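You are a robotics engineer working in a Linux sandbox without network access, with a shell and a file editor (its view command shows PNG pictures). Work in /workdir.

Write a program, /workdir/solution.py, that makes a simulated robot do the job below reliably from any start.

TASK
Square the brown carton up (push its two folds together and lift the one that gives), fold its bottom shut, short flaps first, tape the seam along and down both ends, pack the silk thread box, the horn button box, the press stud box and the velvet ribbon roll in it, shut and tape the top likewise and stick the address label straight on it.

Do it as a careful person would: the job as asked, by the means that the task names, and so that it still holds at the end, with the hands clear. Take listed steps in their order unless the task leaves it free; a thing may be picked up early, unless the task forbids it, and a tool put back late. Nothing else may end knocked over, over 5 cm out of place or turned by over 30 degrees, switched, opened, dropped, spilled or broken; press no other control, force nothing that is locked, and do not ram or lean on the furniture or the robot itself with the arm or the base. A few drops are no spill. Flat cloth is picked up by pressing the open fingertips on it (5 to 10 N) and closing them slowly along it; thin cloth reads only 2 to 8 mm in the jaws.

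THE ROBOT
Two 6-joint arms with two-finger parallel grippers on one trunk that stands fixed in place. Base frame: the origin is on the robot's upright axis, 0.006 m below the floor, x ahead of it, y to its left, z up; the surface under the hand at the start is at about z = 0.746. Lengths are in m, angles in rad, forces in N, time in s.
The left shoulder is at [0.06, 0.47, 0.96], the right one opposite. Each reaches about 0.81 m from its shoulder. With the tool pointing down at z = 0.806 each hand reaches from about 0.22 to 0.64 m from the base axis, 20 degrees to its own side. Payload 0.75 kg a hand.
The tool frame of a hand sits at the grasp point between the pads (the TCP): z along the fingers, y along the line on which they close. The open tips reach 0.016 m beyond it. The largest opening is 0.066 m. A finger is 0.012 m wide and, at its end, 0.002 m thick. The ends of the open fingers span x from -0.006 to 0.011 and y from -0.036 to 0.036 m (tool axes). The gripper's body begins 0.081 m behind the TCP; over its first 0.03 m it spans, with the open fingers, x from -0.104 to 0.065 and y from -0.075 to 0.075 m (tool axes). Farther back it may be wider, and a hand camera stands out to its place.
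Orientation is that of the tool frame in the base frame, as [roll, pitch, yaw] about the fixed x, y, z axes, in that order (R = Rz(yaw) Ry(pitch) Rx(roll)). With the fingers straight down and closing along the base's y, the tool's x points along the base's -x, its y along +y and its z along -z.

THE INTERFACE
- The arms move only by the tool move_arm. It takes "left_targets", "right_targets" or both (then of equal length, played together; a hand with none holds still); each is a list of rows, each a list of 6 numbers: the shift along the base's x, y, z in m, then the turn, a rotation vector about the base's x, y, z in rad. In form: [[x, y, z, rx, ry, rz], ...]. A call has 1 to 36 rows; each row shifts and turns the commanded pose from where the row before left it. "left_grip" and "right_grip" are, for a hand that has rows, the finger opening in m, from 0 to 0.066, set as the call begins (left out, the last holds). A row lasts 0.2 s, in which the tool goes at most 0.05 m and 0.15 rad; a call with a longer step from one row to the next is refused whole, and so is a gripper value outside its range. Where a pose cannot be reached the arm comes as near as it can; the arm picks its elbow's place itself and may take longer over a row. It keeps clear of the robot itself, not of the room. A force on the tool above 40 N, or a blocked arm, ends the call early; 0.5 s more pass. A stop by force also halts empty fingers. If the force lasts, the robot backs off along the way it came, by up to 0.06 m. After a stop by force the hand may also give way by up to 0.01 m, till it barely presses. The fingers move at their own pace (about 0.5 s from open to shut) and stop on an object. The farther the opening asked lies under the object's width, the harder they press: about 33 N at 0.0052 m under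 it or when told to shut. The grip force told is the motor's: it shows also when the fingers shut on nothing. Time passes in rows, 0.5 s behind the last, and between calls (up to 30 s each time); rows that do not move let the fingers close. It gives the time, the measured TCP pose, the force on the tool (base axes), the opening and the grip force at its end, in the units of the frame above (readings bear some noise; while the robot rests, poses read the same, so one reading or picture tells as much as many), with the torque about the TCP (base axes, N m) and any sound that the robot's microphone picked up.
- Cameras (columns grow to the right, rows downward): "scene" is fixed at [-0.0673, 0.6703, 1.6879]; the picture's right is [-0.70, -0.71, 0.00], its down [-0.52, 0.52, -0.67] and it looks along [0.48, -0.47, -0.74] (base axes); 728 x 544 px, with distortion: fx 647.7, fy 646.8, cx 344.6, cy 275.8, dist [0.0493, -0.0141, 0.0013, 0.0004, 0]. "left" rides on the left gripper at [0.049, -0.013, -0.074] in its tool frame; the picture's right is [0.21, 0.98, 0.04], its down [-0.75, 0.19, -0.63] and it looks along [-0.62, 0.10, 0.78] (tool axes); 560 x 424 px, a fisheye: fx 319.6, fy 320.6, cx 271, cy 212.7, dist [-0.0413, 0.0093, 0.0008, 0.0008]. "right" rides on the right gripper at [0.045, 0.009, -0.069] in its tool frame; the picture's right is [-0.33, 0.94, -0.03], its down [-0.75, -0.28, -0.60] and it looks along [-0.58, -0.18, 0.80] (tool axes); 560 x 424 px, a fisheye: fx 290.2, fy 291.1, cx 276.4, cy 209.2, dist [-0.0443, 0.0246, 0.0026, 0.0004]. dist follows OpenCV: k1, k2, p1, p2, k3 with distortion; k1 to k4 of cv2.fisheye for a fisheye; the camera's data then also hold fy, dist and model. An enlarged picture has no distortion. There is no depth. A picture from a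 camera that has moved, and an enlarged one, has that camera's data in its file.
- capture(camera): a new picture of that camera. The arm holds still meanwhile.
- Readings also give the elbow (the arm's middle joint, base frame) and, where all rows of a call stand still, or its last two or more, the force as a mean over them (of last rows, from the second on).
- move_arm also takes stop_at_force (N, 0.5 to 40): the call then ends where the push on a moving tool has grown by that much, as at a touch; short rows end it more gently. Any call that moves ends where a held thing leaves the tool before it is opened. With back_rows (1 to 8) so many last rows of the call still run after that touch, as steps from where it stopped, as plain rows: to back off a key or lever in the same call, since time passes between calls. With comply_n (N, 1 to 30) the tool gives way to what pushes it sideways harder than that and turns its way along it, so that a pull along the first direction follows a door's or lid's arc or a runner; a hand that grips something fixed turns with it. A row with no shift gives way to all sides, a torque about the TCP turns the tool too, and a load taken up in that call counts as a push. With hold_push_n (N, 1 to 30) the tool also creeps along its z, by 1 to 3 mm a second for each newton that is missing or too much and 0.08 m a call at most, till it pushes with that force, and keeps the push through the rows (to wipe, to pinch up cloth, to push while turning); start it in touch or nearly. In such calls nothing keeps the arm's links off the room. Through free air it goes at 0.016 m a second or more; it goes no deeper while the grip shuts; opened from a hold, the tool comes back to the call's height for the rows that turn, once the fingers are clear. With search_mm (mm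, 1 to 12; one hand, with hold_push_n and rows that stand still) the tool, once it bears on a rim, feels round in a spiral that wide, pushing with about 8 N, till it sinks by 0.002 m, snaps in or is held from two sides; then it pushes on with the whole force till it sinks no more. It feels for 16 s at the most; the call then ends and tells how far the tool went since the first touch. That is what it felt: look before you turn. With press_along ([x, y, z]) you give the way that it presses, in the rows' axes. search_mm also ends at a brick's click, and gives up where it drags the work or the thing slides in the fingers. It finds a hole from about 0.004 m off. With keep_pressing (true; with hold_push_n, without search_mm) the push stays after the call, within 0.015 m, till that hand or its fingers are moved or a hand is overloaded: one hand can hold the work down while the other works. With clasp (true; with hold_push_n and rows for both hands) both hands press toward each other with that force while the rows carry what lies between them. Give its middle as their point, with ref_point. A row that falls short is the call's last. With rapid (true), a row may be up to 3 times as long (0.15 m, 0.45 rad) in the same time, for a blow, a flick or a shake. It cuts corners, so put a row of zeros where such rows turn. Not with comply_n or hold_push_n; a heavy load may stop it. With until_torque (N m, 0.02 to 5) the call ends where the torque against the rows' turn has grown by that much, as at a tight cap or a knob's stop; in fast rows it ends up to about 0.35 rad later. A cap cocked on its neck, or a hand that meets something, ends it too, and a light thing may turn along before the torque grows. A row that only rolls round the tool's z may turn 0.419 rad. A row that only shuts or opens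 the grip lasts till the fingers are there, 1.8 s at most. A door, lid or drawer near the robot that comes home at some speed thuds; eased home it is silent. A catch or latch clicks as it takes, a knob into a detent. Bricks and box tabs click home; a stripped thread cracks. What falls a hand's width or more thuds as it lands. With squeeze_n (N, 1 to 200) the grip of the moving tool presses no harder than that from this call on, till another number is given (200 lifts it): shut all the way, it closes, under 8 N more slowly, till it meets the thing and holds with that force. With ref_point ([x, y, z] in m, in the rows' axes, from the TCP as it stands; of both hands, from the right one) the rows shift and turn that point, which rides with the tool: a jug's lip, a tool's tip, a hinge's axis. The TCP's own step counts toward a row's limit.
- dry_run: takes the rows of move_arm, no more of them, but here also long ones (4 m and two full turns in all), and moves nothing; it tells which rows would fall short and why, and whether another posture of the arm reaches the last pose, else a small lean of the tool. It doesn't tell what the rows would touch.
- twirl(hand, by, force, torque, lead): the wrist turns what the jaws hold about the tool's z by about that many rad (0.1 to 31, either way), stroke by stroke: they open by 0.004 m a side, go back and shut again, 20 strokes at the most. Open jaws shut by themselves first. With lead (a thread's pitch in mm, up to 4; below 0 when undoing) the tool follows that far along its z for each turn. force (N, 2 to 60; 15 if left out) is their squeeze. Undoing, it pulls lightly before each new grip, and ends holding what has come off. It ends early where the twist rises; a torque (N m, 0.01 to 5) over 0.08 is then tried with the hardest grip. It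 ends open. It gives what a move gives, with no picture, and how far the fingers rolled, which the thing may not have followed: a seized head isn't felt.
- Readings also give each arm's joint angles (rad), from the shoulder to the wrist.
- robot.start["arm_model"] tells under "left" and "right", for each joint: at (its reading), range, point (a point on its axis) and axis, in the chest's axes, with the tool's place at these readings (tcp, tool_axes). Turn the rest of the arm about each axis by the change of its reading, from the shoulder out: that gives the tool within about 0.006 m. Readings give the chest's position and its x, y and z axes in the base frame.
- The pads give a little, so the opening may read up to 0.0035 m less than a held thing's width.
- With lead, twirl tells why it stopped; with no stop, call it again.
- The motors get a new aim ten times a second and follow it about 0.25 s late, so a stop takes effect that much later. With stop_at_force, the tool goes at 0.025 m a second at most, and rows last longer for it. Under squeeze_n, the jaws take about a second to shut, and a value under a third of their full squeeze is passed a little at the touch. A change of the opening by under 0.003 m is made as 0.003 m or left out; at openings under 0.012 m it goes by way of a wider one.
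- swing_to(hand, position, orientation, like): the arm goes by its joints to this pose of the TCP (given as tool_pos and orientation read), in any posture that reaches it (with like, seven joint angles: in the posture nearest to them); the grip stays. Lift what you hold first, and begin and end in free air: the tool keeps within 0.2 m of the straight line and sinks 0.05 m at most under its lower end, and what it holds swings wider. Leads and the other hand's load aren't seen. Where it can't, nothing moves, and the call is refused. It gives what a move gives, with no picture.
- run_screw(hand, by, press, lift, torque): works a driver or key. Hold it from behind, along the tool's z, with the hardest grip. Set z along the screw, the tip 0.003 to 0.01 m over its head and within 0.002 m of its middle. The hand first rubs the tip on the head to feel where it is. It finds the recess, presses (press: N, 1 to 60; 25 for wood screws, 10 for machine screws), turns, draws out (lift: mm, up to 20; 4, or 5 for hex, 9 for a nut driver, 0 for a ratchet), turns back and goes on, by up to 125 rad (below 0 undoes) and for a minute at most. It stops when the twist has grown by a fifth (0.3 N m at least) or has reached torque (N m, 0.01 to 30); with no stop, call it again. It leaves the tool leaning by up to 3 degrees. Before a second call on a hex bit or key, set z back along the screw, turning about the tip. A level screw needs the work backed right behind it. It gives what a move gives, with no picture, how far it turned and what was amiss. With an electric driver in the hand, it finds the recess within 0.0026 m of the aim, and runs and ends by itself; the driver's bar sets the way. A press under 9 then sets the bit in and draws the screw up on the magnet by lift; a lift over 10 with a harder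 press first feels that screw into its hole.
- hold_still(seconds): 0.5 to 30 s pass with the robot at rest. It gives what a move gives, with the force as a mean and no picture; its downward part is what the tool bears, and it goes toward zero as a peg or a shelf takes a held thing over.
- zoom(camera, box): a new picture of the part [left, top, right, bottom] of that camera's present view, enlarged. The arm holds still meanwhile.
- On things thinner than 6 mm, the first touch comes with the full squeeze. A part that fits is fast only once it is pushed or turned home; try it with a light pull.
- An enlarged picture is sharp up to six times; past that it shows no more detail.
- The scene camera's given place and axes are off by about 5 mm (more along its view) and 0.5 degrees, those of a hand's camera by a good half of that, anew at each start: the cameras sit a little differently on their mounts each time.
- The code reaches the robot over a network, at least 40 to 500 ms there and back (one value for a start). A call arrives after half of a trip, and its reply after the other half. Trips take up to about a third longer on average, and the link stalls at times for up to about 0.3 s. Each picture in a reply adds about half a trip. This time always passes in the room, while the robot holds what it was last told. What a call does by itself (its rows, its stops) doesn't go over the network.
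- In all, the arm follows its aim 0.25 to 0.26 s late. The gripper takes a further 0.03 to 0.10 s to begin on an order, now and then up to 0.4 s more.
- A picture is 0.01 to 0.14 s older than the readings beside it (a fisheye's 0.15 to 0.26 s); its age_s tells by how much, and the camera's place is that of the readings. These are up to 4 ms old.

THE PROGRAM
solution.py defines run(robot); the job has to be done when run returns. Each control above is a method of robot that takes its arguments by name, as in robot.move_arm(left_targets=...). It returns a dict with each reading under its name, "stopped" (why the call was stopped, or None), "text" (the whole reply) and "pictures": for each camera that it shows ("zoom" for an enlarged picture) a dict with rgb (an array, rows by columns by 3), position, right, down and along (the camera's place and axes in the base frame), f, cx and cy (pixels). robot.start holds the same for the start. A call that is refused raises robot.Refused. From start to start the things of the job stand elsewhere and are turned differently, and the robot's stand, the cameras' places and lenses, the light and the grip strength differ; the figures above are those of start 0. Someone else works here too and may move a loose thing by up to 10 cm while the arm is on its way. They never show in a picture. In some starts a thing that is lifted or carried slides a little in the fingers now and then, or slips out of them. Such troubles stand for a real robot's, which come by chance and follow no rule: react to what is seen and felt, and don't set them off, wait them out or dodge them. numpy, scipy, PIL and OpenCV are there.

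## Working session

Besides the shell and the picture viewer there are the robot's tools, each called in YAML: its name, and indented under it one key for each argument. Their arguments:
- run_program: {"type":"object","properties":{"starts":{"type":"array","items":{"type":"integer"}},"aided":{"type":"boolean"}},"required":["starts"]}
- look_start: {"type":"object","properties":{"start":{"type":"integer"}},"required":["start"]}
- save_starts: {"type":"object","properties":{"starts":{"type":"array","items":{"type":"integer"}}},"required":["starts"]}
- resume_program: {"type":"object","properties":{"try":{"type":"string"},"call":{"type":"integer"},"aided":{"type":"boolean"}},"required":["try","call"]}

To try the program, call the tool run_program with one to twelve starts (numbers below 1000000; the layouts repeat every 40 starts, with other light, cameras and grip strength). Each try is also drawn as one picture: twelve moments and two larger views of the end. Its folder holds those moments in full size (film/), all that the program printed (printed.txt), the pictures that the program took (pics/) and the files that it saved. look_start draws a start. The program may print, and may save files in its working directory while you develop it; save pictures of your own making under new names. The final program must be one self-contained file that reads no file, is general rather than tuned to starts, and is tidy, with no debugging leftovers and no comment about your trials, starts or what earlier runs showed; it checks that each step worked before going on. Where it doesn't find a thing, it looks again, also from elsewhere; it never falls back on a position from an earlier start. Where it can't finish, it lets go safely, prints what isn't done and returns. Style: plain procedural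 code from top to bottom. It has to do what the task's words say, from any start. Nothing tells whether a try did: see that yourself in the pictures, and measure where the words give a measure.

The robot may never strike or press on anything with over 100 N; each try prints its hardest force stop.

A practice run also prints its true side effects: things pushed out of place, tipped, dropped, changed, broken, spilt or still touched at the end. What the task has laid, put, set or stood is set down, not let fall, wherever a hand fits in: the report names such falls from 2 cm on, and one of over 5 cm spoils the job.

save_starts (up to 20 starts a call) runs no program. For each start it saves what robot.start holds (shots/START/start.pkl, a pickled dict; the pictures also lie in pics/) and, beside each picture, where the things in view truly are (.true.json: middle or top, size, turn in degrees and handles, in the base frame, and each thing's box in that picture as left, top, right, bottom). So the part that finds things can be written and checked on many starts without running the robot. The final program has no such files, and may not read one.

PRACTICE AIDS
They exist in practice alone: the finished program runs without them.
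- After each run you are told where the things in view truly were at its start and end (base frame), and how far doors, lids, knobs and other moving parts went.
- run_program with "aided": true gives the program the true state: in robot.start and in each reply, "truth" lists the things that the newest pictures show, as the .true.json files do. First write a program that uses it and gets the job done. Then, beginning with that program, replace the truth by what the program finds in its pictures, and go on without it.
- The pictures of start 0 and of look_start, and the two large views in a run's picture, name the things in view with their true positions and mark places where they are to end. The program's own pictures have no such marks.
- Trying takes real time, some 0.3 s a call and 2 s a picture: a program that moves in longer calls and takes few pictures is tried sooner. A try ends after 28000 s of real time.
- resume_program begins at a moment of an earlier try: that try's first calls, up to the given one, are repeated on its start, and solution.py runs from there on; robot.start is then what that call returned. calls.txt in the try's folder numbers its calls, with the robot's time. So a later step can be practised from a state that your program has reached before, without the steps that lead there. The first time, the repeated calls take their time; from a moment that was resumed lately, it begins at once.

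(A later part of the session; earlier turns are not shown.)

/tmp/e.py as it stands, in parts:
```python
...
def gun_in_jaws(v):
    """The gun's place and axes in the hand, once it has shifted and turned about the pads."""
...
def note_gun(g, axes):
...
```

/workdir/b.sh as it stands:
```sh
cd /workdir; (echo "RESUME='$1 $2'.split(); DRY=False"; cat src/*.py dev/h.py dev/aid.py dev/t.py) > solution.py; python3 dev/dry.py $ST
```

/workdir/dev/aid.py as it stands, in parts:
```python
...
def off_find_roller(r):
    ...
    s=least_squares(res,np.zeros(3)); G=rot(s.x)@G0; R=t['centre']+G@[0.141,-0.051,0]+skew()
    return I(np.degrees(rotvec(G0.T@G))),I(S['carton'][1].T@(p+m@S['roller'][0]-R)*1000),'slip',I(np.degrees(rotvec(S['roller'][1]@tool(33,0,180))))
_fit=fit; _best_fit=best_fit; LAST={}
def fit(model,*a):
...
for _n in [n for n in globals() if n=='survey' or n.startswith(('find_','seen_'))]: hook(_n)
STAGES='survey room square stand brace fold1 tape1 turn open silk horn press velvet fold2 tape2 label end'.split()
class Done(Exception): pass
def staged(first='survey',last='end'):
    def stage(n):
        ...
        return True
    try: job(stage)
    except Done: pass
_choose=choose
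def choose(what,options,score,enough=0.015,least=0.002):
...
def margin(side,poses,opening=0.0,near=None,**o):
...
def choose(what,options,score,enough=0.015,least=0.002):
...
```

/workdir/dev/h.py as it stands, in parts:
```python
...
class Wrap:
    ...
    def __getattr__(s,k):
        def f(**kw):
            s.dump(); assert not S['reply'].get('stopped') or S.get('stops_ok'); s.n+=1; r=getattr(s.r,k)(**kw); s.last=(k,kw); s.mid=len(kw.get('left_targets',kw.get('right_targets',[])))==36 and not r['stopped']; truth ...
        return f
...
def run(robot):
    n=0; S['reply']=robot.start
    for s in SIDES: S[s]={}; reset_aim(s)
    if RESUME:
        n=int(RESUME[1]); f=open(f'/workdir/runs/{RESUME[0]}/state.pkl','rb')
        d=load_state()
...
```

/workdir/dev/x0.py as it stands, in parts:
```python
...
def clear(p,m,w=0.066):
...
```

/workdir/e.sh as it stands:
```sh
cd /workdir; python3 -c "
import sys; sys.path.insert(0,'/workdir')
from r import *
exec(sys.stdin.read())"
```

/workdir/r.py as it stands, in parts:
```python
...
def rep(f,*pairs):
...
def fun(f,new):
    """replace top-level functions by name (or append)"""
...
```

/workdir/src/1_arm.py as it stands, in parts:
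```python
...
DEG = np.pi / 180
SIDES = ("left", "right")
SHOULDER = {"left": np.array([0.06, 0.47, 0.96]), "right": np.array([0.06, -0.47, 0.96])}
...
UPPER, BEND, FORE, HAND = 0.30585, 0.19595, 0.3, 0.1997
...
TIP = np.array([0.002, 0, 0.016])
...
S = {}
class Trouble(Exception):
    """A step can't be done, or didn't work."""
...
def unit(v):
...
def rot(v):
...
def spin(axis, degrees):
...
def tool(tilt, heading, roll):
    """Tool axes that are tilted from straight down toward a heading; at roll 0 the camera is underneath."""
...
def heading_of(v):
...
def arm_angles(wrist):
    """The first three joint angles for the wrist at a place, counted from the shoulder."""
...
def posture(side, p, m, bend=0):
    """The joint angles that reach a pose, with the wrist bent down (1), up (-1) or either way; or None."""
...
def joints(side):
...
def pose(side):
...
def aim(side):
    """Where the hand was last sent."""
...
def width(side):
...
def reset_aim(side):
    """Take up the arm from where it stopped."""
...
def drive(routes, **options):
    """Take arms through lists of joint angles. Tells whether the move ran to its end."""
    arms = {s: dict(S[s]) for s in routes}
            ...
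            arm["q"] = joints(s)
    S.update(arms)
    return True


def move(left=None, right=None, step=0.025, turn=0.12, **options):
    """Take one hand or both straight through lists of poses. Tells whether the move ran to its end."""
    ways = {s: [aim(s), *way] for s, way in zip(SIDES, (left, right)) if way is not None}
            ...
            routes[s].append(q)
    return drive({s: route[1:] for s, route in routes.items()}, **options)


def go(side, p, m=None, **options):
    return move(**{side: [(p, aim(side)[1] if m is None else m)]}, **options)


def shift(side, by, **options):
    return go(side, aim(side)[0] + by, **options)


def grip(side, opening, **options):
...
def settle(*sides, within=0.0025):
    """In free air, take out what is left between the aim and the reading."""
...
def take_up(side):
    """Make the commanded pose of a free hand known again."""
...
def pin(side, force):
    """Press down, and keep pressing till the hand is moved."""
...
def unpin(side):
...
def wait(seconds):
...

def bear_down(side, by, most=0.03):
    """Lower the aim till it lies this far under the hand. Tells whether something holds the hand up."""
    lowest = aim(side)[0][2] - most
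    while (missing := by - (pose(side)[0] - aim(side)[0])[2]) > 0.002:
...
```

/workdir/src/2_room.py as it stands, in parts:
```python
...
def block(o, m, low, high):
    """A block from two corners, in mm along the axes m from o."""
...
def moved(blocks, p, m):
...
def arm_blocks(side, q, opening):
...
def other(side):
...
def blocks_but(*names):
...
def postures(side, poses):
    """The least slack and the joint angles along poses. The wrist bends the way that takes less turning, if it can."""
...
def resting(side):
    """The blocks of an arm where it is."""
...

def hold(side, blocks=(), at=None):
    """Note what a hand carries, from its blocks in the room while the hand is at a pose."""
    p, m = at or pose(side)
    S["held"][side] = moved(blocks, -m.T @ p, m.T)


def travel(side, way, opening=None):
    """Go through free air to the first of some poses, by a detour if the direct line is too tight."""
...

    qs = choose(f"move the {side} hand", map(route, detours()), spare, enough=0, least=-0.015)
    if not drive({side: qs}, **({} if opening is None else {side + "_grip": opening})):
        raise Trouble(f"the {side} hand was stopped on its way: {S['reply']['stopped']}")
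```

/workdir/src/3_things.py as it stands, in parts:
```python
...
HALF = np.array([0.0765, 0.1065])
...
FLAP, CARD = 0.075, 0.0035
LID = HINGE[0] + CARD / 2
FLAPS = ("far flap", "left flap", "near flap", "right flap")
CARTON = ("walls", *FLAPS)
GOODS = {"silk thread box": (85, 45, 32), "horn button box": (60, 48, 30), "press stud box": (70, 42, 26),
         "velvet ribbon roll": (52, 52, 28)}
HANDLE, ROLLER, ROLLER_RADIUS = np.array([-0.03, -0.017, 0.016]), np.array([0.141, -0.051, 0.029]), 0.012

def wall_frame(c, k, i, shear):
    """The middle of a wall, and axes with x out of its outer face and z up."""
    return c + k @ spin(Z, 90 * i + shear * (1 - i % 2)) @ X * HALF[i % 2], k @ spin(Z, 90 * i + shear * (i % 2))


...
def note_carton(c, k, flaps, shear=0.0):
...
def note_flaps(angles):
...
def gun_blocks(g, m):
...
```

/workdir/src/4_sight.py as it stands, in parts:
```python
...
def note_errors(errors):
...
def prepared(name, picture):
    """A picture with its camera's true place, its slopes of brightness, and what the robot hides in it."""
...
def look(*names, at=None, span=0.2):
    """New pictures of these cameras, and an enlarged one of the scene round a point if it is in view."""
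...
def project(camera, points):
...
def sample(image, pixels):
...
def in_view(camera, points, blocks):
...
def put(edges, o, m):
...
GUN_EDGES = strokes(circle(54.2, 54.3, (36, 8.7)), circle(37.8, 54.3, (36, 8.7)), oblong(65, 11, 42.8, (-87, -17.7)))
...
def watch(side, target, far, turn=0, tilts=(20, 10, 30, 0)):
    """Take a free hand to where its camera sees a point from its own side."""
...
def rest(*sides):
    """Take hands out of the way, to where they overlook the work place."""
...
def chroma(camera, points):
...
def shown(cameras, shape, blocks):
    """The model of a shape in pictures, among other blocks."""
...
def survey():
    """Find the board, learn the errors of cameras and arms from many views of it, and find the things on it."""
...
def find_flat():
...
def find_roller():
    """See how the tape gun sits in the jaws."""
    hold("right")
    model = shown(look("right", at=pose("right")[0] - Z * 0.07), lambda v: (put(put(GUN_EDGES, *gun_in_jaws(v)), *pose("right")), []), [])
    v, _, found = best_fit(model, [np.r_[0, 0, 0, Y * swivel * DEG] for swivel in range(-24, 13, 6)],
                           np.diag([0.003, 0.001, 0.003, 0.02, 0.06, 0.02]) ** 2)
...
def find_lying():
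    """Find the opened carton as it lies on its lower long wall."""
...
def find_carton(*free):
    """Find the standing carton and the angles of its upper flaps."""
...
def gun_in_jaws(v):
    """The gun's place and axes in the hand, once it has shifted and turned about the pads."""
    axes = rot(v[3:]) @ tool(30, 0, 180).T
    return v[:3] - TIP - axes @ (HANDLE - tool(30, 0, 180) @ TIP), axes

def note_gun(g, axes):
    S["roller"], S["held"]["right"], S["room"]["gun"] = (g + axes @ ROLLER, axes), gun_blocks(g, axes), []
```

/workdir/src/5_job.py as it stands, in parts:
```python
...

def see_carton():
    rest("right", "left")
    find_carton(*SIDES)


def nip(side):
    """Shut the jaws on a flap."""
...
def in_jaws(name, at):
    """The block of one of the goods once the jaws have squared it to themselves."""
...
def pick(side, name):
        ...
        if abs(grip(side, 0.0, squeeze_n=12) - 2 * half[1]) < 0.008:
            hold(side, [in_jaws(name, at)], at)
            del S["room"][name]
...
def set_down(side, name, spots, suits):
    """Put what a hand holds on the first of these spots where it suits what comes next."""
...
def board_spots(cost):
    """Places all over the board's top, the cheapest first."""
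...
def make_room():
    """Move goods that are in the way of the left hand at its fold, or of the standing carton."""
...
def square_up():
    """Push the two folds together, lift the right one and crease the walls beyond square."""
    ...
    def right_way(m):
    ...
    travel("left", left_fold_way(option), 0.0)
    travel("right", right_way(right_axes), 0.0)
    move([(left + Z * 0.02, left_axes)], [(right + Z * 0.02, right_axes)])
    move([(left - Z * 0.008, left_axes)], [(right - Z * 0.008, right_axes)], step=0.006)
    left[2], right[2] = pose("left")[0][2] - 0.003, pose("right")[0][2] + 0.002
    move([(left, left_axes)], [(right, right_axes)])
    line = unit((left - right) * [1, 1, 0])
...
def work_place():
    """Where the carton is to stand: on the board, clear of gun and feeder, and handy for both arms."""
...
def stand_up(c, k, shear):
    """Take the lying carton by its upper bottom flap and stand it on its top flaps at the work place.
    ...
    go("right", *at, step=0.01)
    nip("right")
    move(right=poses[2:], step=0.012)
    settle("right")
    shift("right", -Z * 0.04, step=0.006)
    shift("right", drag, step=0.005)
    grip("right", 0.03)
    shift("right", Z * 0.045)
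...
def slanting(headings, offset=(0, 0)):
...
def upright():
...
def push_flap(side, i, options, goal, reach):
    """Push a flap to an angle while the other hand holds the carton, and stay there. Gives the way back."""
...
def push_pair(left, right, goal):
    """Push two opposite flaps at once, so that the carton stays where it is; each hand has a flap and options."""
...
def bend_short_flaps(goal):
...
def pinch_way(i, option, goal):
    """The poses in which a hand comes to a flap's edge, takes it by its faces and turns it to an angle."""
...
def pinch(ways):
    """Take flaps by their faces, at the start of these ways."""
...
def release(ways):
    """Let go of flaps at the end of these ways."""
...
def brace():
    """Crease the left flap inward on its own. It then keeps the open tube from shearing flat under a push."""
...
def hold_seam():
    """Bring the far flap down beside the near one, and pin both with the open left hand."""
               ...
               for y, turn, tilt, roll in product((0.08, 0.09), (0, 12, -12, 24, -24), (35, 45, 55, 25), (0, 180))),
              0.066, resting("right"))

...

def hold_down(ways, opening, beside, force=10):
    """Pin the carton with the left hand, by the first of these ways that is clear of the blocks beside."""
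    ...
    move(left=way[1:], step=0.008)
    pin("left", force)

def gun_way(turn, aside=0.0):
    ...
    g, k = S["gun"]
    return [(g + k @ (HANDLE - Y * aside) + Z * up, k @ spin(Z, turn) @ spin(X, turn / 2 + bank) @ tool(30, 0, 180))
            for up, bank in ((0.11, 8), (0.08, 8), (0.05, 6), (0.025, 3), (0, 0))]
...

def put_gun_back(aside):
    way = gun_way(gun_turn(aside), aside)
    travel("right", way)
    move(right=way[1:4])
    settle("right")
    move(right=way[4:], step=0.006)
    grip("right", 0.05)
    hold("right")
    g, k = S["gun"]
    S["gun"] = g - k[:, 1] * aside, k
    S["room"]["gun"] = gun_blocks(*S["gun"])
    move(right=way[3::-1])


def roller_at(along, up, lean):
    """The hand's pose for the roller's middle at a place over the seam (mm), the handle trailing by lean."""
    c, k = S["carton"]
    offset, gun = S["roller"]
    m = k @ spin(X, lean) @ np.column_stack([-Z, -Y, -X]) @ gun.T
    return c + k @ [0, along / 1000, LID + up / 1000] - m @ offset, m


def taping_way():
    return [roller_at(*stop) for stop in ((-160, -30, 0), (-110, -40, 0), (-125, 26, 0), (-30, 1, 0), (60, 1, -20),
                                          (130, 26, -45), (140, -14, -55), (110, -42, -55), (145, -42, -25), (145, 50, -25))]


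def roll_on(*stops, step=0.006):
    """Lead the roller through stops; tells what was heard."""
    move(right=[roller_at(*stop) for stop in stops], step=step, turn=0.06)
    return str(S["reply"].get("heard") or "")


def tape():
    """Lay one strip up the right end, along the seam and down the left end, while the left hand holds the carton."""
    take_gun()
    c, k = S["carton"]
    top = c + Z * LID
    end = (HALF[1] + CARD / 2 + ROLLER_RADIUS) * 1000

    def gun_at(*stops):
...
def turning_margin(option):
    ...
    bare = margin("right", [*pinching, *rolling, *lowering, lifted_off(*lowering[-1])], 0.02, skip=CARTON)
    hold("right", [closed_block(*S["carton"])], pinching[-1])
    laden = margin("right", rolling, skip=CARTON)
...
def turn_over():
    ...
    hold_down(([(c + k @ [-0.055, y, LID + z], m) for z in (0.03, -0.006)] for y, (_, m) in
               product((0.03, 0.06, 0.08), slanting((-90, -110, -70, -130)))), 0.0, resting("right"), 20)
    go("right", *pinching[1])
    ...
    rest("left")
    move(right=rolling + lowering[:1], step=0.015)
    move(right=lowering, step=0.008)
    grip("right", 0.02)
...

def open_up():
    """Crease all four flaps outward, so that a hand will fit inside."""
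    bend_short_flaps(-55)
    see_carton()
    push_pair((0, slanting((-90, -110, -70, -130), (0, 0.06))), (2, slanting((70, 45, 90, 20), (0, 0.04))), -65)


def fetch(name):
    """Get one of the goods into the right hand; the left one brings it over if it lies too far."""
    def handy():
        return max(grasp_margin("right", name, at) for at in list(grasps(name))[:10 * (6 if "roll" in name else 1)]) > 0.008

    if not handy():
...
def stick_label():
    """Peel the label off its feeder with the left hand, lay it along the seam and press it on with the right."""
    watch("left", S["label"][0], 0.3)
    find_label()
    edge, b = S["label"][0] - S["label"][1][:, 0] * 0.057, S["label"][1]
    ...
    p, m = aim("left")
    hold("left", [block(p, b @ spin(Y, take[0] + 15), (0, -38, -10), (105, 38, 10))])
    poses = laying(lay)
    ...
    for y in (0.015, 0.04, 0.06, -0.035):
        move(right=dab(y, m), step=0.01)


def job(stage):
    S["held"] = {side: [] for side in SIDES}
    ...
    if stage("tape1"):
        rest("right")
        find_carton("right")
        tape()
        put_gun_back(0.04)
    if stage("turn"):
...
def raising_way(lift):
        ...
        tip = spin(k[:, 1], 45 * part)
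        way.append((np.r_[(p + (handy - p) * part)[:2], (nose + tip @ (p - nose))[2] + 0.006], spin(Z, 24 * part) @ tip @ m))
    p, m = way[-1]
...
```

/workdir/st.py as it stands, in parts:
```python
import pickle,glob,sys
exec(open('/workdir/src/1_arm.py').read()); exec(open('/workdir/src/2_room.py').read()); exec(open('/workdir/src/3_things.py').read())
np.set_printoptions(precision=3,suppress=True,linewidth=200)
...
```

View /workdir/pics/m.png

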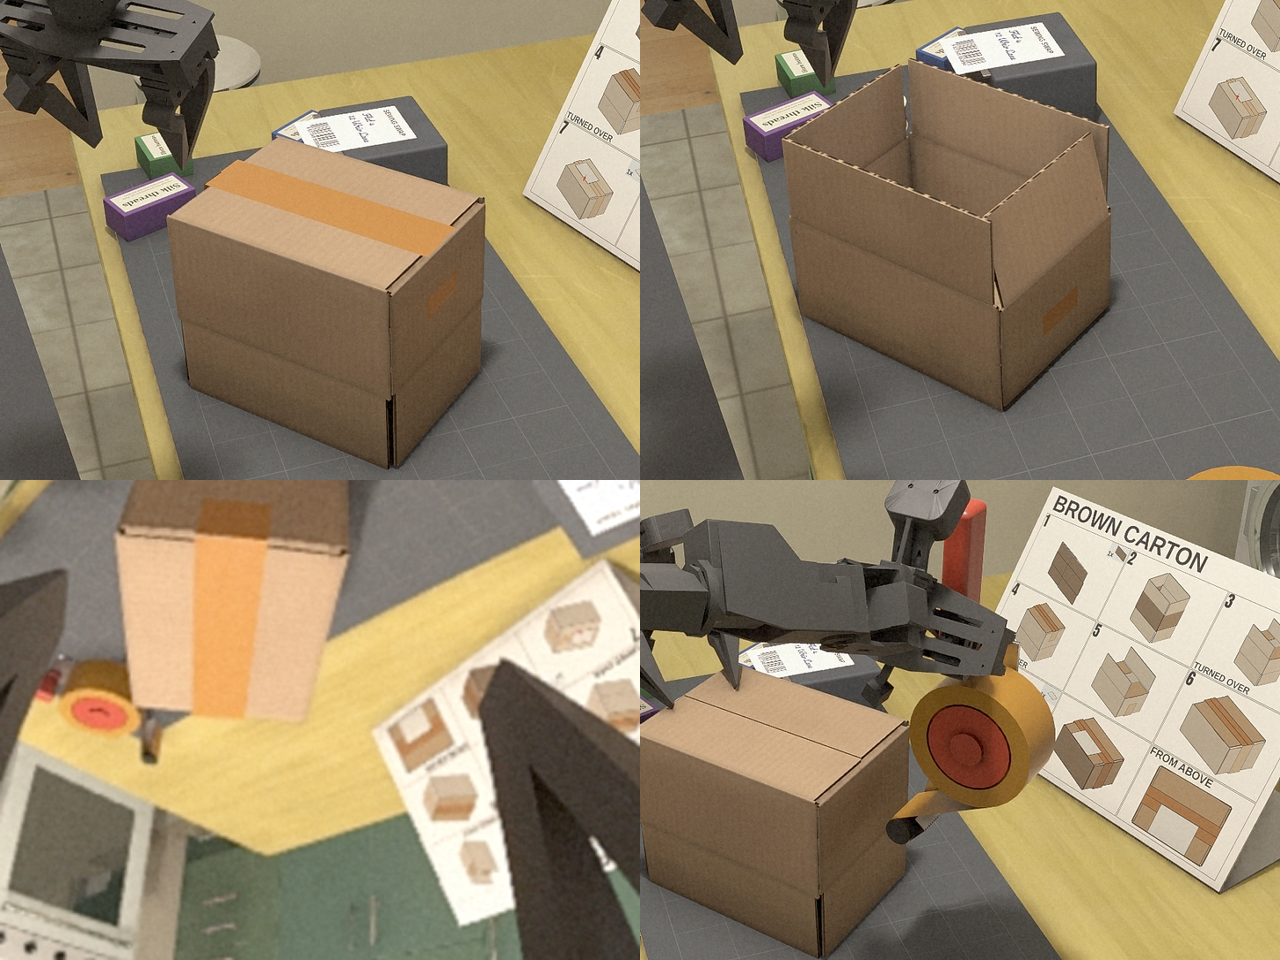

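```bash
cd /workdir && cat >> vt.py <<'EOF'
def cams(run,call,*files):
    st=states(run); S.update(st[call]); note_errors(S['errors'])
    return [prepared(f.split('_')[1].replace('zoom','scene'),loadpic(f'{rdir(run)}/pics/{f}.png')) for f in files]
EOF
python3 - <<'EOF'
exec(open('/workdir/vt.py').read())
cs=cams('090',270,'315_left','316_right','317_zoom'); c,k=S['carton']; print(c,S['cast'])
def band(s,x):
    e=HALF[1]+CARD/2; s,x=np.meshgrid(s,x)
    return c+np.stack([x,np.clip(s,-e,e),LID-np.maximum(abs(s)-e,0)],-1)@k.T
P=band(np.arange(-.19,.19,.0004),np.arange(-.05,.05,.0004)); ims=[]
for cam in cs:
    im=sample((255*(cam['rgb']/255.)**.7).astype(np.uint8),project(cam,P))
    for d in range(0,80,10):
        for sg in(-1,1): u=int((sg*(108+d)+190)/.4); cv2.line(im,(u,0),(u,15),(0,255,255))
    ims.append(im)
    s=np.arange(-.17,.171,.01); t=chroma(cam,band(s,[-.012,0.012,-.045,.045])); d=t[:2].mean(0)-t[2:].mean(0)
    print(cam['name'],np.round((d@unit([.5,-.85]))*100).astype(int))
tile(ims,1)
EOF
```

```text
[ 0.42 -0.18  0.88] {'left': array([ 0.06, -0.06], dtype=float32), 'right': array([ 0.03, -0.1 ], dtype=float32), 'scene': array([ 0.02, -0.05], dtype=float32)}
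left [41 43 43 42 43 44 39 44 44 44 43 42 43 44 42 42 42 40 40 39 38 39 38 38 37 36 35 32 41 39 37 37  5  0  0]
right [ -3 -27 -28 -23   0  28  47  53  52  52  51  52  50  53  52  52  52  51  51  52  52  51  50  49  51  49  49  51  43  25   2 -18 -25 -25  -4]
scene [  1  26  20   3   1   0   2  45  42  42  41  43  43  41  42  41  40  40  41  40  39  40  40  38  39  38  37  39  73  18  -1 -20 -21 -15  -2]
```

View /workdir/pics/m.png

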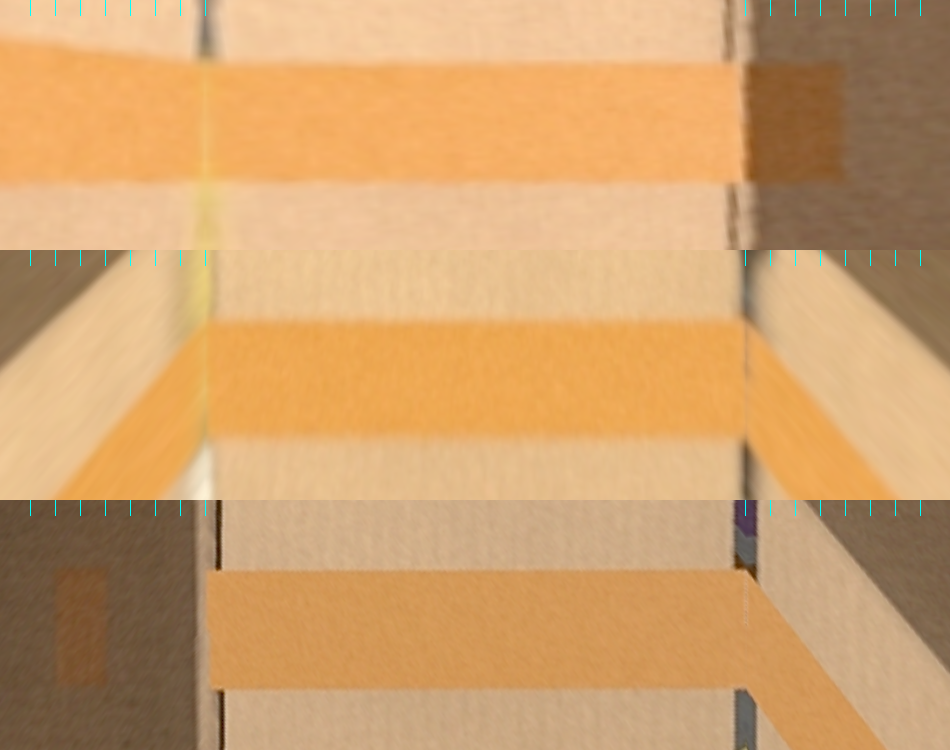

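```bash
cd /workdir && python3 - <<'EOF'
exec(open('/workdir/vt.py').read())
st=states('090'); S.update(st[544]); note_errors(S['errors'])
for n in (537,543,544,545): S['reply']=st[n]['reply']; print(n,joints('right'))
stops=[(-124,-40,0),(-100,-40,0),(-100,-12,0),(-124,26,0),(-100,1,0),(-80,1,0),(-60,1,0),(-30,1,0),(20,1,-10),(60,1,-20),(112,2,-30),(140,15,-55),(100,-50,-55),(100,-50,-25)]
for s in stops: print(s,posture('right',*roller_at(*s),1),posture('right',*roller_at(*s),-1))
c,k=S['carton']; print(np.linalg.norm((c-SHOULDER['right'])[:2]))
for sw in (-5,0,5,10,15,22):
  note_gun(*gun_in_jaws(np.r_[0,0,0,0,-sw*DEG,0])); o=[]
  for d in (-.04,-.02,0,.02,.04,.06):
    S['carton']=c+k[:,0]*d,k; v=[]
    for y in range(-120,40,4):
        p,m=roller_at(y,1,0); w=p-m@(Z*HAND+TIP)-SHOULDER['right']; a=arm_angles(w); n=(rot(Z*a[0])@rot(Y*(a[1]+a[2]))).T@m[:,2]; v.append((abs(n[1]),n[0]))
    p,m=roller_at(140,15,-55); o.append(f'{min(v)[1]:.2f}/{np.linalg.norm(p+Z*.075-m@(Z*HAND+TIP)-SHOULDER["right"]):.3f}')
  print(sw,*o)
EOF
```

```text
537 [ 0.29 -0.14  2.32 -1.17 -0.25  1.05]
543 [ 0.41 -0.21  2.29 -1.55 -0.1   1.46]
544 [ 0.4  -0.26  2.2  -2.41 -0.19  2.36]
545 [ 0.53 -0.27  2.26 -2.75 -0.03  2.76]
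(-124, -40, 0) [ 0.32 -0.15  2.32  2.06  0.22 -2.17] [ 0.32 -0.15  2.32 -1.08 -0.22  0.97]
(-100, -40, 0) [ 0.41 -0.16  2.34  2.34  0.16 -2.4 ] [ 0.41 -0.16  2.34 -0.8  -0.16  0.74]
(-100, -12, 0) [ 0.41 -0.22  2.29  1.6   0.12 -1.66] [ 0.41 -0.22  2.29 -1.54 -0.12  1.48]
(-124, 26, 0) [ 0.32 -0.26  2.19  0.94  0.24 -1.03] [ 0.32 -0.26  2.19 -2.2  -0.24  2.11]
(-100, 1, 0) [ 0.41 -0.24  2.26  1.2   0.12 -1.25] [ 0.41 -0.24  2.26 -1.95 -0.12  1.89]
(-80, 1, 0) [ 0.49 -0.25  2.26  0.83  0.06 -0.85] [ 0.49 -0.25  2.26 -2.31 -0.06  2.29]
(-60, 1, 0) [ 0.56 -0.25  2.26 -0.49  0.05  0.5 ] [ 0.56 -0.25  2.26  2.65 -0.05 -2.64]
(-30, 1, 0) [ 0.68 -0.24  2.26 -1.22  0.13  1.29] [ 0.68 -0.24  2.26  1.92 -0.13 -1.85]
(20, 1, -10) [ 1.03 -0.14  2.15 -1.36  0.52  1.44] [ 1.03 -0.14  2.15  1.78 -0.52 -1.71]
(60, 1, -20) [ 1.26  0.03  1.98 -1.34  0.81  1.37] [ 1.26  0.03  1.98  1.8  -0.81 -1.77]
(112, 2, -30) [ 1.44  0.26  1.72 -1.3   1.05  1.24] [ 1.44  0.26  1.72  1.84 -1.05 -1.9 ]
(140, 15, -55) [ 1.59  0.67  1.24 -1.35  1.39  0.86] [ 1.59  0.67  1.24  1.8  -1.39 -2.28]
(100, -50, -55) [ 1.55  0.66  1.49 -1.42  1.3   1.1 ] [ 1.55  0.66  1.49  1.72 -1.3  -2.04]
(100, -50, -25) [ 1.38  0.25  1.89 -1.42  0.93  1.5 ] [ 1.38  0.25  1.89  1.72 -0.93 -1.64]
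0.44737576065596324
-5 -0.04/0.516 -0.06/0.525 -0.06/0.534 -0.06/0.544 -0.06/0.554 -0.05/0.565
0 0.10/0.533 0.09/0.542 0.08/0.551 0.08/0.561 0.09/0.571 0.10/0.582
5 0.24/0.550 0.23/0.559 0.22/0.568 0.22/0.578 0.23/0.588 0.24/0.599
10 0.36/0.567 0.36/0.576 0.35/0.585 0.36/0.595 0.36/0.605 0.37/0.616
15 0.48/0.583 0.47/0.592 0.47/0.602 0.48/0.612 0.48/0.622 0.50/0.633
22 0.62/0.605 0.62/0.615 0.62/0.624 0.63/0.635 0.64/0.645 0.65/0.657
```

```bash
cd /workdir && cat > dev/lays.py <<'EOF'
def layout(n):
    """true layout n<20, or a made-up one"""
    import json,glob
    T={}
    for f in glob.glob(f'/workdir/shots/{n%20}/pics/*.true.json'):
        t=json.load(open(f)); T.update({x['name']:x for x in (t if isinstance(t,list) else t['things'])})
    b=T['black project board']; o,B=np.array(b['centre'])+Z*0.006,spin(Z,b['yaw']+90)
    return T,o,B
EOF
python3 - <<'EOF'
exec(open('/workdir/vt.py').read()); exec(open('/workdir/dev/lays.py').read())
for n in range(20):
    T,o,B=layout(n); f=lambda t:((np.array(t['centre'])-o)@B*1000)[:2].round().astype(int).tolist()
    print(n,(o*1000).round().astype(int),round(heading_of(B[:,0])),'|',f(T['brown carton left wall']) if 'brown carton left wall' in T else '-',f(T['red tape gun']) if 'red tape gun' in T else '-',f(T['address label']) if 'address label' in T else '-',*[(f(T[g])+[round(T[g]['yaw']-heading_of(B[:,0]))%180]) if g in T else '-' for g in GOODS])
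EOF
```

```text
0 [ 469 -283  758] 0 | [80, 127] [7, -321] [82, 299] [-114, 119, 58] [-140, 365, 92] [58, 426, 150] [-61, 265, 62]
1 [ 419 -157  745] -11 | [6, 105] - [81, 299] [-115, 264, 98] [-132, 365, 92] [-24, 366, 172] [-23, 222, 13]
2 [ 420 -164  757] 0 | [4, 105] - [78, 300] [-132, 264, 90] [-74, 413, 147] [60, 421, 78] [-43, 243, 155]
3 [ 522 -234  758] 2 | [6, 105] - [80, 300] [-126, 254, 33] [-118, 361, 67] [-28, 368, 18] [-28, 271, 18]
4 [ 483 -283  757] -5 | [5, 105] - [80, 300] [-132, 270, 176] [-119, 388, 112] [29, 407, 77] [-14, 267, 88]
5 [483 -93 745] 12 | [5, 105] - [81, 300] [-148, 291, 103] [-118, 410, 126] [-31, 394, 130] [-43, 290, 37]
6 [ 469 -148  761] -12 | [6, 106] - [82, 300] [-123, 252, 77] [-127, 411, 82] [-36, 326, 56] [-36, 239, 43]
7 [ 450 -178  753] -6 | [4, 105] - [78, 301] [-143, 315, 22] [-112, 421, 98] [52, 417, 35] [-52, 308, 29]
8 [ 485 -198  759] 7 | [1, 108] - [79, 301] [-130, 239, 92] [-109, 367, 81] [-18, 355, 54] [-27, 225, 22]
9 [ 441 -153  743] -3 | [4, 105] - [78, 301] [-114, 294, 38] [-86, 394, 90] [103, 418, 164] [-29, 280, 53]
10 [ 464 -194  743] -1 | [4, 105] - [79, 300] [-152, 241, 108] [-117, 383, 13] [60, 419, 51] [-39, 275, 92]
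11 [ 482 -305  752] -3 | [3, 105] - [77, 300] [-94, 230, 98] [-133, 330, 50] [10, 421, 28] [-61, 317, 28]
12 [ 403 -207  761] -10 | [5, 105] - [80, 300] [-130, 262, 50] [-87, 426, 8] [-37, 330, 81] [-51, 247, 125]
13 [ 390 -405  759] -15 | [6, 104] - [84, 299] [-135, 306, 76] [-127, 415, 0] [-45, 378, 113] [-61, 248, 157]
14 [ 479 -331  748] -5 | [6, 105] [7, -321] [82, 299] [-160, 241, 97] [-136, 405, 154] [-19, 381, 107] [-37, 286, 85]
15 [ 482 -172  749] -13 | [4, 106] - [78, 301] [-138, 278, 142] [-133, 389, 28] [-9, 382, 0] [-45, 249, 1]
16 [ 479 -136  742] 2 | [6, 105] - [81, 299] [-129, 266, 90] [-58, 372, 111] [-151, 156, 74] [-38, 226, 87]
17 [ 504 -105  756] 14 | [5, 105] - [79, 301] [-106, 232, 161] [-142, 403, 101] [48, 402, 16] [-19, 268, 75]
18 [ 456 -226  752] 1 | [2, 108] - [79, 301] [-130, 265, 90] [-139, 375, 99] [-45, 381, 77] [-22, 274, 73]
19 [ 458 -123  745] 13 | [6, 104] - [81, 299] [-134, 297, 105] [-116, 404, 104] [-38, 396, 34] [-42, 217, 153]
```

```bash
cd /workdir && python3 mont.py 2 640 shots/13/pics/*scene.png shots/14/pics/*scene.png shots/1/pics/*scene.png shots/17/pics/*scene.png
```

```text
(no output)
```

View /workdir/pics/m.png

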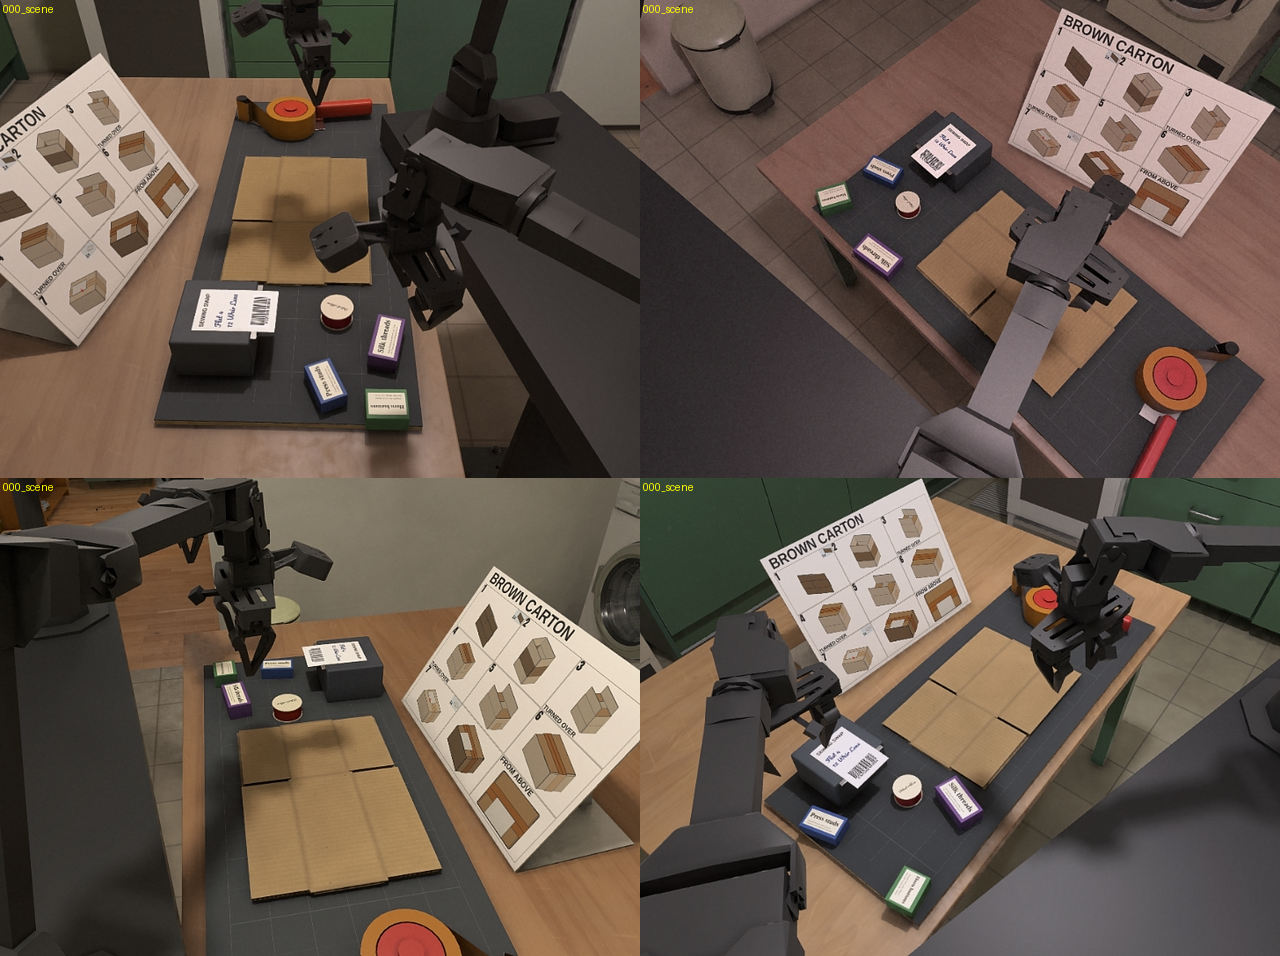

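```bash
cd /workdir && mkdir -p bak && cp -r src bak/src_090 && sh e.sh <<'EOF'
A='src/1_arm.py'
rep(A,'"""Take arms through lists of joint angles. Tells whether the move ran to its end."""','"""Take arms through lists of joint angles."""',
'''                reset_aim(s)
            return False
''','''                reset_aim(s)
            raise Trouble(S["reply"]["stopped"] or "a hand fell short")
''','''    S.update(arms)
    return True
''','''    S.update(arms)
''',' through lists of poses. Tells whether the move ran to its end."""',' through lists of poses."""','    return drive({s: route','    drive({s: route',
'    return move(**{side: [(p','    move(**{side: [(p','    return go(side, aim','    go(side, aim')
s=open('/workdir/'+A).read(); open('/workdir/'+A,'w').write(s[:s.index('\n\ndef bear_down')])
rep('src/2_room.py','''    if not drive({side: qs}, **({} if opening is None else {side + "_grip": opening})):
        raise Trouble(f"the {side} hand was stopped on its way: {S['reply']['stopped']}")''','''    drive({side: qs}, **({} if opening is None else {side + "_grip": opening}))''',
'''def hold(side, blocks=(), at=None):''','''def hold(side, name=None, blocks=(), at=None):''',
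'''    S["held"][side] = moved(blocks, -m.T @ p, m.T)''','''    S["load"][side], S["held"][side] = name, moved(blocks, -m.T @ p, m.T)''')
rep('src/3_things.py','\n\n\ndef wall_frame','\nGUN_GRASP = tool(36, 0, 180)\n\n\ndef wall_frame')
V='src/4_sight.py'
rep(V,'@ tool(30, 0, 180).T','@ GUN_GRASP.T','HANDLE - tool(30, 0, 180) @ TIP','HANDLE - GUN_GRASP @ TIP','range(-24, 13, 6)','range(-18, 19, 6)',
'''    hold("right")
    model = shown(look("right", at=pose("right")[0] - Z * 0.07), lambda v: (put(put(GUN_EDGES, *gun_in_jaws(v)), *pose("right")), []), [])
''','''    held, S["held"]["right"] = S["held"]["right"], []
    model = shown(look("right", at=pose("right")[0] - Z * 0.07), lambda v: (put(put(GUN_EDGES, *gun_in_jaws(v)), *pose("right")), []), [])
    S["held"]["right"] = held
''','''    S["roller"], S["held"]["right"], S["room"]["gun"] = (g + axes @ ROLLER, axes), gun_blocks(g, axes), []''',
'''    S["roller"], S["room"]["gun"] = (g + axes @ ROLLER, axes), []
    S["load"]["right"], S["held"]["right"] = "gun", gun_blocks(g, axes)''')
fun(V,'''
def seen_tape(cameras):
    """How much more orange than the card beside it the seam is, from 35 mm down one end to as far down the other."""
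    c, k = S["carton"]
    end = HALF[1] + CARD / 2
    stops = [(sign * end, LID - down, sign * Y) for sign, down in product((-1, 1), (0.013, 0.024, 0.035))]
    stops += [(y, LID, Z) for y in np.linspace(-0.095, 0.095, 11)]
    found = []
    for y, z, normal in stops:
        points = c + np.array([(x, y, z) for x in (-0.01, -0.005, 0.005, 0.01, -0.055, -0.045, 0.045, 0.055)]) @ k.T
        tints = [chroma(camera, points[None])[0] @ [0.5, -0.85] for camera in cameras
                 if unit(camera["position"] - points[0]) @ k @ normal > 0.25 and in_view(camera, points, blocks_but("leaflet", "board", *CARTON)).all()]
        found.append(max((tint[:4].mean() - tint[4:].mean() for tint in tints), default=np.nan))
    return np.array(found)
''')
rep(J,'hold(side, [in_jaws(name, at)], at)','hold(side, name, [in_jaws(name, at)], at)',
'hold("right", [closed_block','hold("right", "carton", [closed_block','hold("left", [block(p','hold("left", "label", [block(p',
'def hold_down(ways, opening, beside, force=10):','def hold_down(ways, opening, beside):','pin("left", force)','pin("left", 20)','resting("right"), 20)','resting("right"))',
'@ tool(30, 0, 180))','@ GUN_GRASP)','[2] + 0.006], spin(Z, 24','[2] + 0.01], spin(Z, 24')
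fun(J,'''
def put_gun_back(aside):
    """Lay the gun down this far to the right of its first place."""
    by = aside - S["aside"]
    way = gun_way(gun_turn(by), by)
    travel("right", way)
    move(right=way[1:4])
    settle("right")
    move(right=way[4:], step=0.006)
    grip("right", 0.05)
    hold("right")
    g, k = S["gun"]
    S.update(gun=(g - k[:, 1] * by, k), aside=aside)
    S["room"]["gun"] = gun_blocks(*S["gun"])
    move(right=way[3::-1])


def taping_way(lean):
    stops = [(-160, -30, 0), (-95, -35, 0), (-95, -8, 0), (-125, 30, 0), *((y, 1, 0) for y in range(-100, -20, 10)), (60, 1, -20),
             (130, 26, lean + 10), (138, 15, lean), (95, -50, lean), (100, -50, -25), (145, -50, -25), (145, 50, -25)]
    return [roller_at(*stop) for stop in stops]


def roll_wall(end, first, last, lean):
    """Press the roller on an end wall till the tape is heard to take, and roll it on to another height.
    The gun gives way backward and downward, so the aim lies inside the wall and higher. Gives where it ends."""
    def pressed(depth, up):
        return end - math.copysign(1, end) * depth, up + depth * (0.1 - 0.0055 * lean), lean

    roll_on(pressed(-14, first), step=0.01)
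    settle("right")
    for depth in range(8, 45, 4):
        if "rip" in roll_on(pressed(depth, first)):
            along = pressed(depth + (9 if last > first else 4), 0)[0]
            roll_on(pressed(depth + 4, first), (along, (3 * first + last) / 4, lean), (along, last, lean))
            return along
    raise Trouble("the tape doesn't take")


def tape():
    """Lay one strip up the right end, along the seam and down the left end, while the left hand holds the carton."""
    c, k = S["carton"]
    top = c + Z * LID
    end = (HALF[1] + CARD / 2 + ROLLER_RADIUS) * 1000
    travel("right", taping_way(-45))
    find_roller()
    lean = choose("tape the seam", (-62, -58, -55, -52, -48), lambda lean: margin("right", taping_way(lean)[-6:], 0.022, skip=CARTON), 0.008, -0.005)
    swept = [b for stop in ((-30, 12, 0), (20, 12, -10), (60, 12, -20), (110, 12, -30), (end, -40, lean))
             for q in postures("right", [roller_at(*stop)])[1] for b in arm_blocks("right", q, 0.022)]
    roll_wall(-end, -36, -8, 0)
    roll_on((-end - 4, -4, 0), (-end - 4, 28, 0), (-100, 28, 0), step=0.01)
    roll_on((-100, 1, 0), (-30, 1, 0))
    unpin("left")
    hold_down(([(top + k @ [sign * 0.058, y, z], k @ tool(tilt, -90 - sign * turn, roll)) for z in (0.03, -0.006)]
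               for y, sign, tilt, turn, roll in
               product((0.045, 0.07, 0.085), (1, -1), (40, 50, 60, 70), (45, 35, 60, 25), (180, 0, 90, -90, 135, -135))), 0.0, swept)
    roll_on((20, 1, -10), (60, 1, -20))
    roll_on((112, 2, -30))
    roll_on((end + 10, 26, lean + 10), (end + 18, 15, lean), step=0.01)
    along = roll_wall(end, -14, -54, lean)
    for lean in (-35, -25, -18):
        if "snap" in roll_on((along + 7, -54, lean)):
            break
    roll_on((end + 25, -54, lean), (end + 25, 50, lean), (0, 70, -10), (-end, 70, 0), step=0.02)
    unpin("left")


def fold_shut():
    """Fold the short flaps in, then the long ones over them, and leave the left hand pressing on the seam.
    A long flap jams on short ones that stand up, so one of those is creased far in and the other held down
    till the first long flap lies over both."""
    option = choose("fold the far flap", product((0.083,), (70, 60, 80, 50), (1, -1)),
                    lambda option: margin("left", pinch_way(0, option, 60), 0.02, skip=FLAPS[:2], touch=("walls",)), 0.01)
    pinch({"left": pinch_way(0, option, 60)})
    if min(S["flaps"][1::2]) < 80 or S["flaps"][0] < 25:
        back = push_flap("right", 1, upright(), 145, 0.038)
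        wait(10)
        move(right=back)
        note_flaps({1: 82})
        back = push_flap("right", 3, slanting((90, 70, 110, 50), (-0.02, 0)), 105, 0.05)
        move(left=pinch_way(0, option, 60)[2:], turn=0.07)
        wait(5)
        move(left=pinch_way(0, option, 34)[-1:], turn=0.07)
        move(right=back)
    move(left=pinch_way(0, option, 34)[-1:], turn=0.07)
    note_flaps({0: 33, 1: 86, 3: 86})
    back = push_flap("right", 2, slanting((70, 45, 90, 20), (0, 0.045)), 105, 0.045)
    note_carton(S["carton"][0] + (pose("left")[0] - aim("left")[0]) * [1, 1, 0], S["carton"][1], [33, 90, 90, 90])
    release({"left": pinch_way(0, option, 34)})
    hold_seam()
    move(right=back[-1:])
    note_flaps({0: 90})
''')
s=open('/workdir/'+J).read(); s=s[:s.index('def job(stage)')]+s[s.index('def roll_wall'):]
i=s.index('def roll_wall'); w=s[i:].strip('\n'); s=s[:i].replace('def tape():',w+'\n\n\ndef tape():')
s+='''# ---------------------------------------------------------------- the steps
# Each step begins with a look, so that it can be tried again, and ends with a check.

def prepare():
    for side in SIDES:
        take_up(side)
    survey()
    S["place"] = work_place()


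def erect():
    find_flat()
    make_room()
    square_up()
    rest("left", "right")
    if abs(find_lying()[2]) > 35:
        raise Trouble("the carton has sprung back")


def stand():
    rest("left", "right")
    stand_up(*find_lying())


def stiffen():
    see_carton()
    brace()


def seal(aside):
    """Fold the upper flaps shut and tape them."""
    see_carton()
    if min(S["flaps"][::2]) > 68:
        note_flaps(dict.fromkeys(range(4), 90))
        hold_seam()
    else:
        if min(S["flaps"][1::2]) < 45:
            bend_short_flaps(105)
            see_carton()
            if min(S["flaps"][1::2]) < 35:
                raise Trouble("the short flaps don't stay in")
        fold_shut()
    rest("right")
    find_carton("right")
    if pose("left")[0][2] > S["carton"][0][2] + LID + 0.012 or min(S["flaps"][::2]) < 68:
        raise Trouble("the flaps don't lie flat")
    note_flaps(dict.fromkeys(range(4), 90))
    take_gun()
    tape()
    put_gun_back(aside)
    see_carton()
    found = np.nan
    for turn in (0, 60, 80):
        watch("right", S["carton"][0], 0.38, turn)
        found = np.fmax(found, seen_tape(look(*SIDES, at=S["carton"][0])))
        if not np.isnan(found).any():
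            break
    if np.nanmin(found) < 0.1:
        raise Trouble("the tape has a gap")


def upend():
    see_carton()
    note_flaps(dict.fromkeys(range(4), 90))
    turn_over()


STEPS = [("finding the things", prepare), ("squaring the carton up", erect), ("standing it up", stand), ("creasing the first flap", stiffen),
         ("shutting and taping the bottom", seal, 0.04), ("turning the carton over", upend), ("opening the top", open_up),
         *((f"packing the {name}", pack, name, *place) for name, place in zip(GOODS, ((1, 1), (-1, 1), (-1, -1), (1, -1)))),
         ("shutting and taping the top", seal, 0.0), ("sticking the label on", stick_label)]


def draw_back(side):
    """Take a hand a little away from whatever it is near."""
    p, m = aim(side)
    ways = [[(p + by * part, m) for part in (0.3, 0.6, 1)] for by in (
        Z * up - m[:, 2] * back for up, back in ((0, 0), (0.03, 0.06), (0.07, 0.03), (0.1, 0), (0, 0.08), (0.18, 0)))]
    move(**{side: choose("draw back", ways, lambda way: margin(side, way[-1:], width(side)), least=-0.9)}, step=0.012)


def free_hand(side):
    """Put down what a hand holds, and take it clear."""
    load = S["load"][side]
    if load in ("gun", *GOODS) and width(side) > 0.012:
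        draw_back(side)
        if load == "gun":
            return put_gun_back(0.0)
        return set_down(side, load, board_spots(lambda p: np.linalg.norm(p - aim(side)[0])), lambda: True)
    if load == "carton":
        shift(side, -Z * 0.04, step=0.006)
    hold(side)
    grip(side, min(0.066, width(side) + 0.016))
    draw_back(side)
    take_up(side)


def succeeds(step, *args):
    try:
        step(*args)
        return True
    except (Trouble, S["robot"].Refused) as trouble:
        print("Trouble:", trouble)
        return False


def attempt(step, *args):
    """Try a step a few times; after each failure the hands let go."""
    for _ in range(4):
        if succeeds(step, *args):
            return True
        for side in SIDES[::-1]:
            succeeds(free_hand, side) or succeeds(free_hand, side)
    return False


def run(robot):
    S.clear()
    S.update(robot=robot, reply=robot.start, room={}, load=dict.fromkeys(SIDES), held={side: [] for side in SIDES}, aside=0.0)
    note_errors(np.zeros(42))
    for side in SIDES:
        reset_aim(side)
    for i, (_, *step) in enumerate(STEPS):
        if not attempt(*step):
            print("Not done:", ", ".join(what for what, *_ in STEPS[i:]))
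            return
'''
open('/workdir/'+J,'w').write(s)
fun(J,'''
def open_up():
    """Crease all four flaps outward, so that a hand will fit inside."""
    see_carton()
    if max(S["flaps"][1::2]) > -15:
        bend_short_flaps(-55)
        see_carton()
    push_pair((0, slanting((-90, -110, -70, -130), (0, 0.06))), (2, slanting((70, 45, 90, 20), (0, 0.04))), -65)
    see_carton()
    if max(S["flaps"]) > -10:
        raise Trouble("the top flaps don't stay open")
''')
rep(J,'''    fetch(name)
    c, k''','''    rest("right")
    find_carton("right")
    fetch(name)
    c, k''','''    watch("left", S["label"][0], 0.3)
''','''    see_carton()
    note_flaps(dict.fromkeys(range(4), 90))
    watch("left", S["label"][0], 0.3)
''','''        move(right=dab(y, m), step=0.01)
''','''        move(right=dab(y, m), step=0.01)
    see_carton()
''','''    nip("right")
    move(right=poses[2:], step=0.012)
    settle("right")
''','''    nip("right")
    hold("right", "carton")
    move(right=poses[2:], step=0.012)
    settle("right")
    hold("right")
''','''    move(right=rolling + lowering[:1], step=0.015)
''','''    hold("right", "carton")
    move(right=rolling + lowering[:1], step=0.015)
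    hold("right")
''','''    travel("right", right_way(right_axes), 0.0)
''','''    travel("right", right_way(right_axes), 0.0)
    find_flat()
    if np.linalg.norm(S["flat"][0] - o) > 0.008 or np.linalg.norm(aim("right")[0] - right) > 0.1:
        raise Trouble("the flat carton has been moved")
''')
# harness
rep('dev/h.py',"assert not S['reply'].get('stopped') or S.get('stops_ok'); ","",
"n=0; S['reply']=robot.start","n=0; S.update(reply=robot.start,room={},load=dict.fromkeys(SIDES),held={s:[] for s in SIDES},aside=0.0)")
rep('dev/aid.py',"'survey room square stand brace fold1 tape1 turn open silk horn press velvet fold2 tape2 label end'","'survey square stand brace seal1 turn open silk horn press velvet seal2 label end'",
"    try: job(stage)\n","""    try:
        for n,(_,*step) in zip(STAGES,STEPS):
            if stage(n):
                if DRY: step[0](*step[1:])
                elif not attempt(*step): print('GAVE UP',n); return
        stage('end')
""","tool(33,0,180)","GUN_GRASP","_fit=fit;","def off_seen_tape(r,*a): return ' '.join('-' if v!=v else f'{v*100:.0f}' for v in r),\ndef dry_seen_tape(*a): return np.ones(3)\n_look=look\ndef look(*a,**k): return [] if DRY else _look(*a,**k)\n_fit=fit;")
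EOF
ST=7 sh s.sh - survey end; sh d.sh 5 9 12 17 > /tmp/a.txt & sh d.sh 18 8 10; wait; cat /tmp/a.txt
```

```text
76 R[ 395 -517 819] e[0 0 0] 0d F[0 1 0] g50.0   
77 R[ 395 -517 769] e[0 0 0] 0d F[0 1 0] g50.0   
78 R[ 395 -517 769] e[0 0 0] 0d F[0 1 0] g21.6   
Traceback (most recent call last):
  File "/workdir/solution.py", line 1808, in seal
  File "/workdir/solution.py", line 1501, in take_gun
NameError: name 'raising_way' is not defined. Did you mean: 'taping_way'?

END 78 224
18: [seal1] push the left flap: 8 (1s); [seal1] push the right flap: 15 (1s); [seal1] move the left hand: -0 (1s); [seal1] NameError: name 'raising_way' is not defined. Did you mean: 'taping_way'?; [seal1] END 79 229; 
8: [square] reach the right fold: 7; [seal1] push the left flap: 8 (1s); [seal1] push the right flap: 15 (1s); [seal1] NameError: name 'raising_way' is not defined. Did you mean: 'taping_way'?; [seal1] END 89 252; 
10: [seal1] push the left flap: 8 (1s); [seal1] push the right flap: 15 (1s); [seal1] NameError: name 'raising_way' is not defined. Did you mean: 'taping_way'?; [seal1] END 79 229; 
5: [seal1] push the left flap: 8 (1s); [seal1] push the right flap: 15 (1s); [seal1] NameError: name 'raising_way' is not defined. Did you mean: 'taping_way'?; [seal1] END 78 229; 
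9: [seal1] push the left flap: 8 (1s); [seal1] push the right flap: 15 (1s); [seal1] NameError: name 'raising_way' is not defined. Did you mean: 'taping_way'?; [seal1] END 79 228; 
12: [seal1] push the left flap: 8 (1s); [seal1] push the right flap: 15 (1s); [seal1] NameError: name 'raising_way' is not defined. Did you mean: 'taping_way'?; [seal1] END 87 248; 
17: [seal1] push the left flap: 8 (1s); [seal1] push the right flap: 15 (1s); [seal1] NameError: name 'raising_way' is not defined. Did you mean: 'taping_way'?; [seal1] END 90 263; 
```

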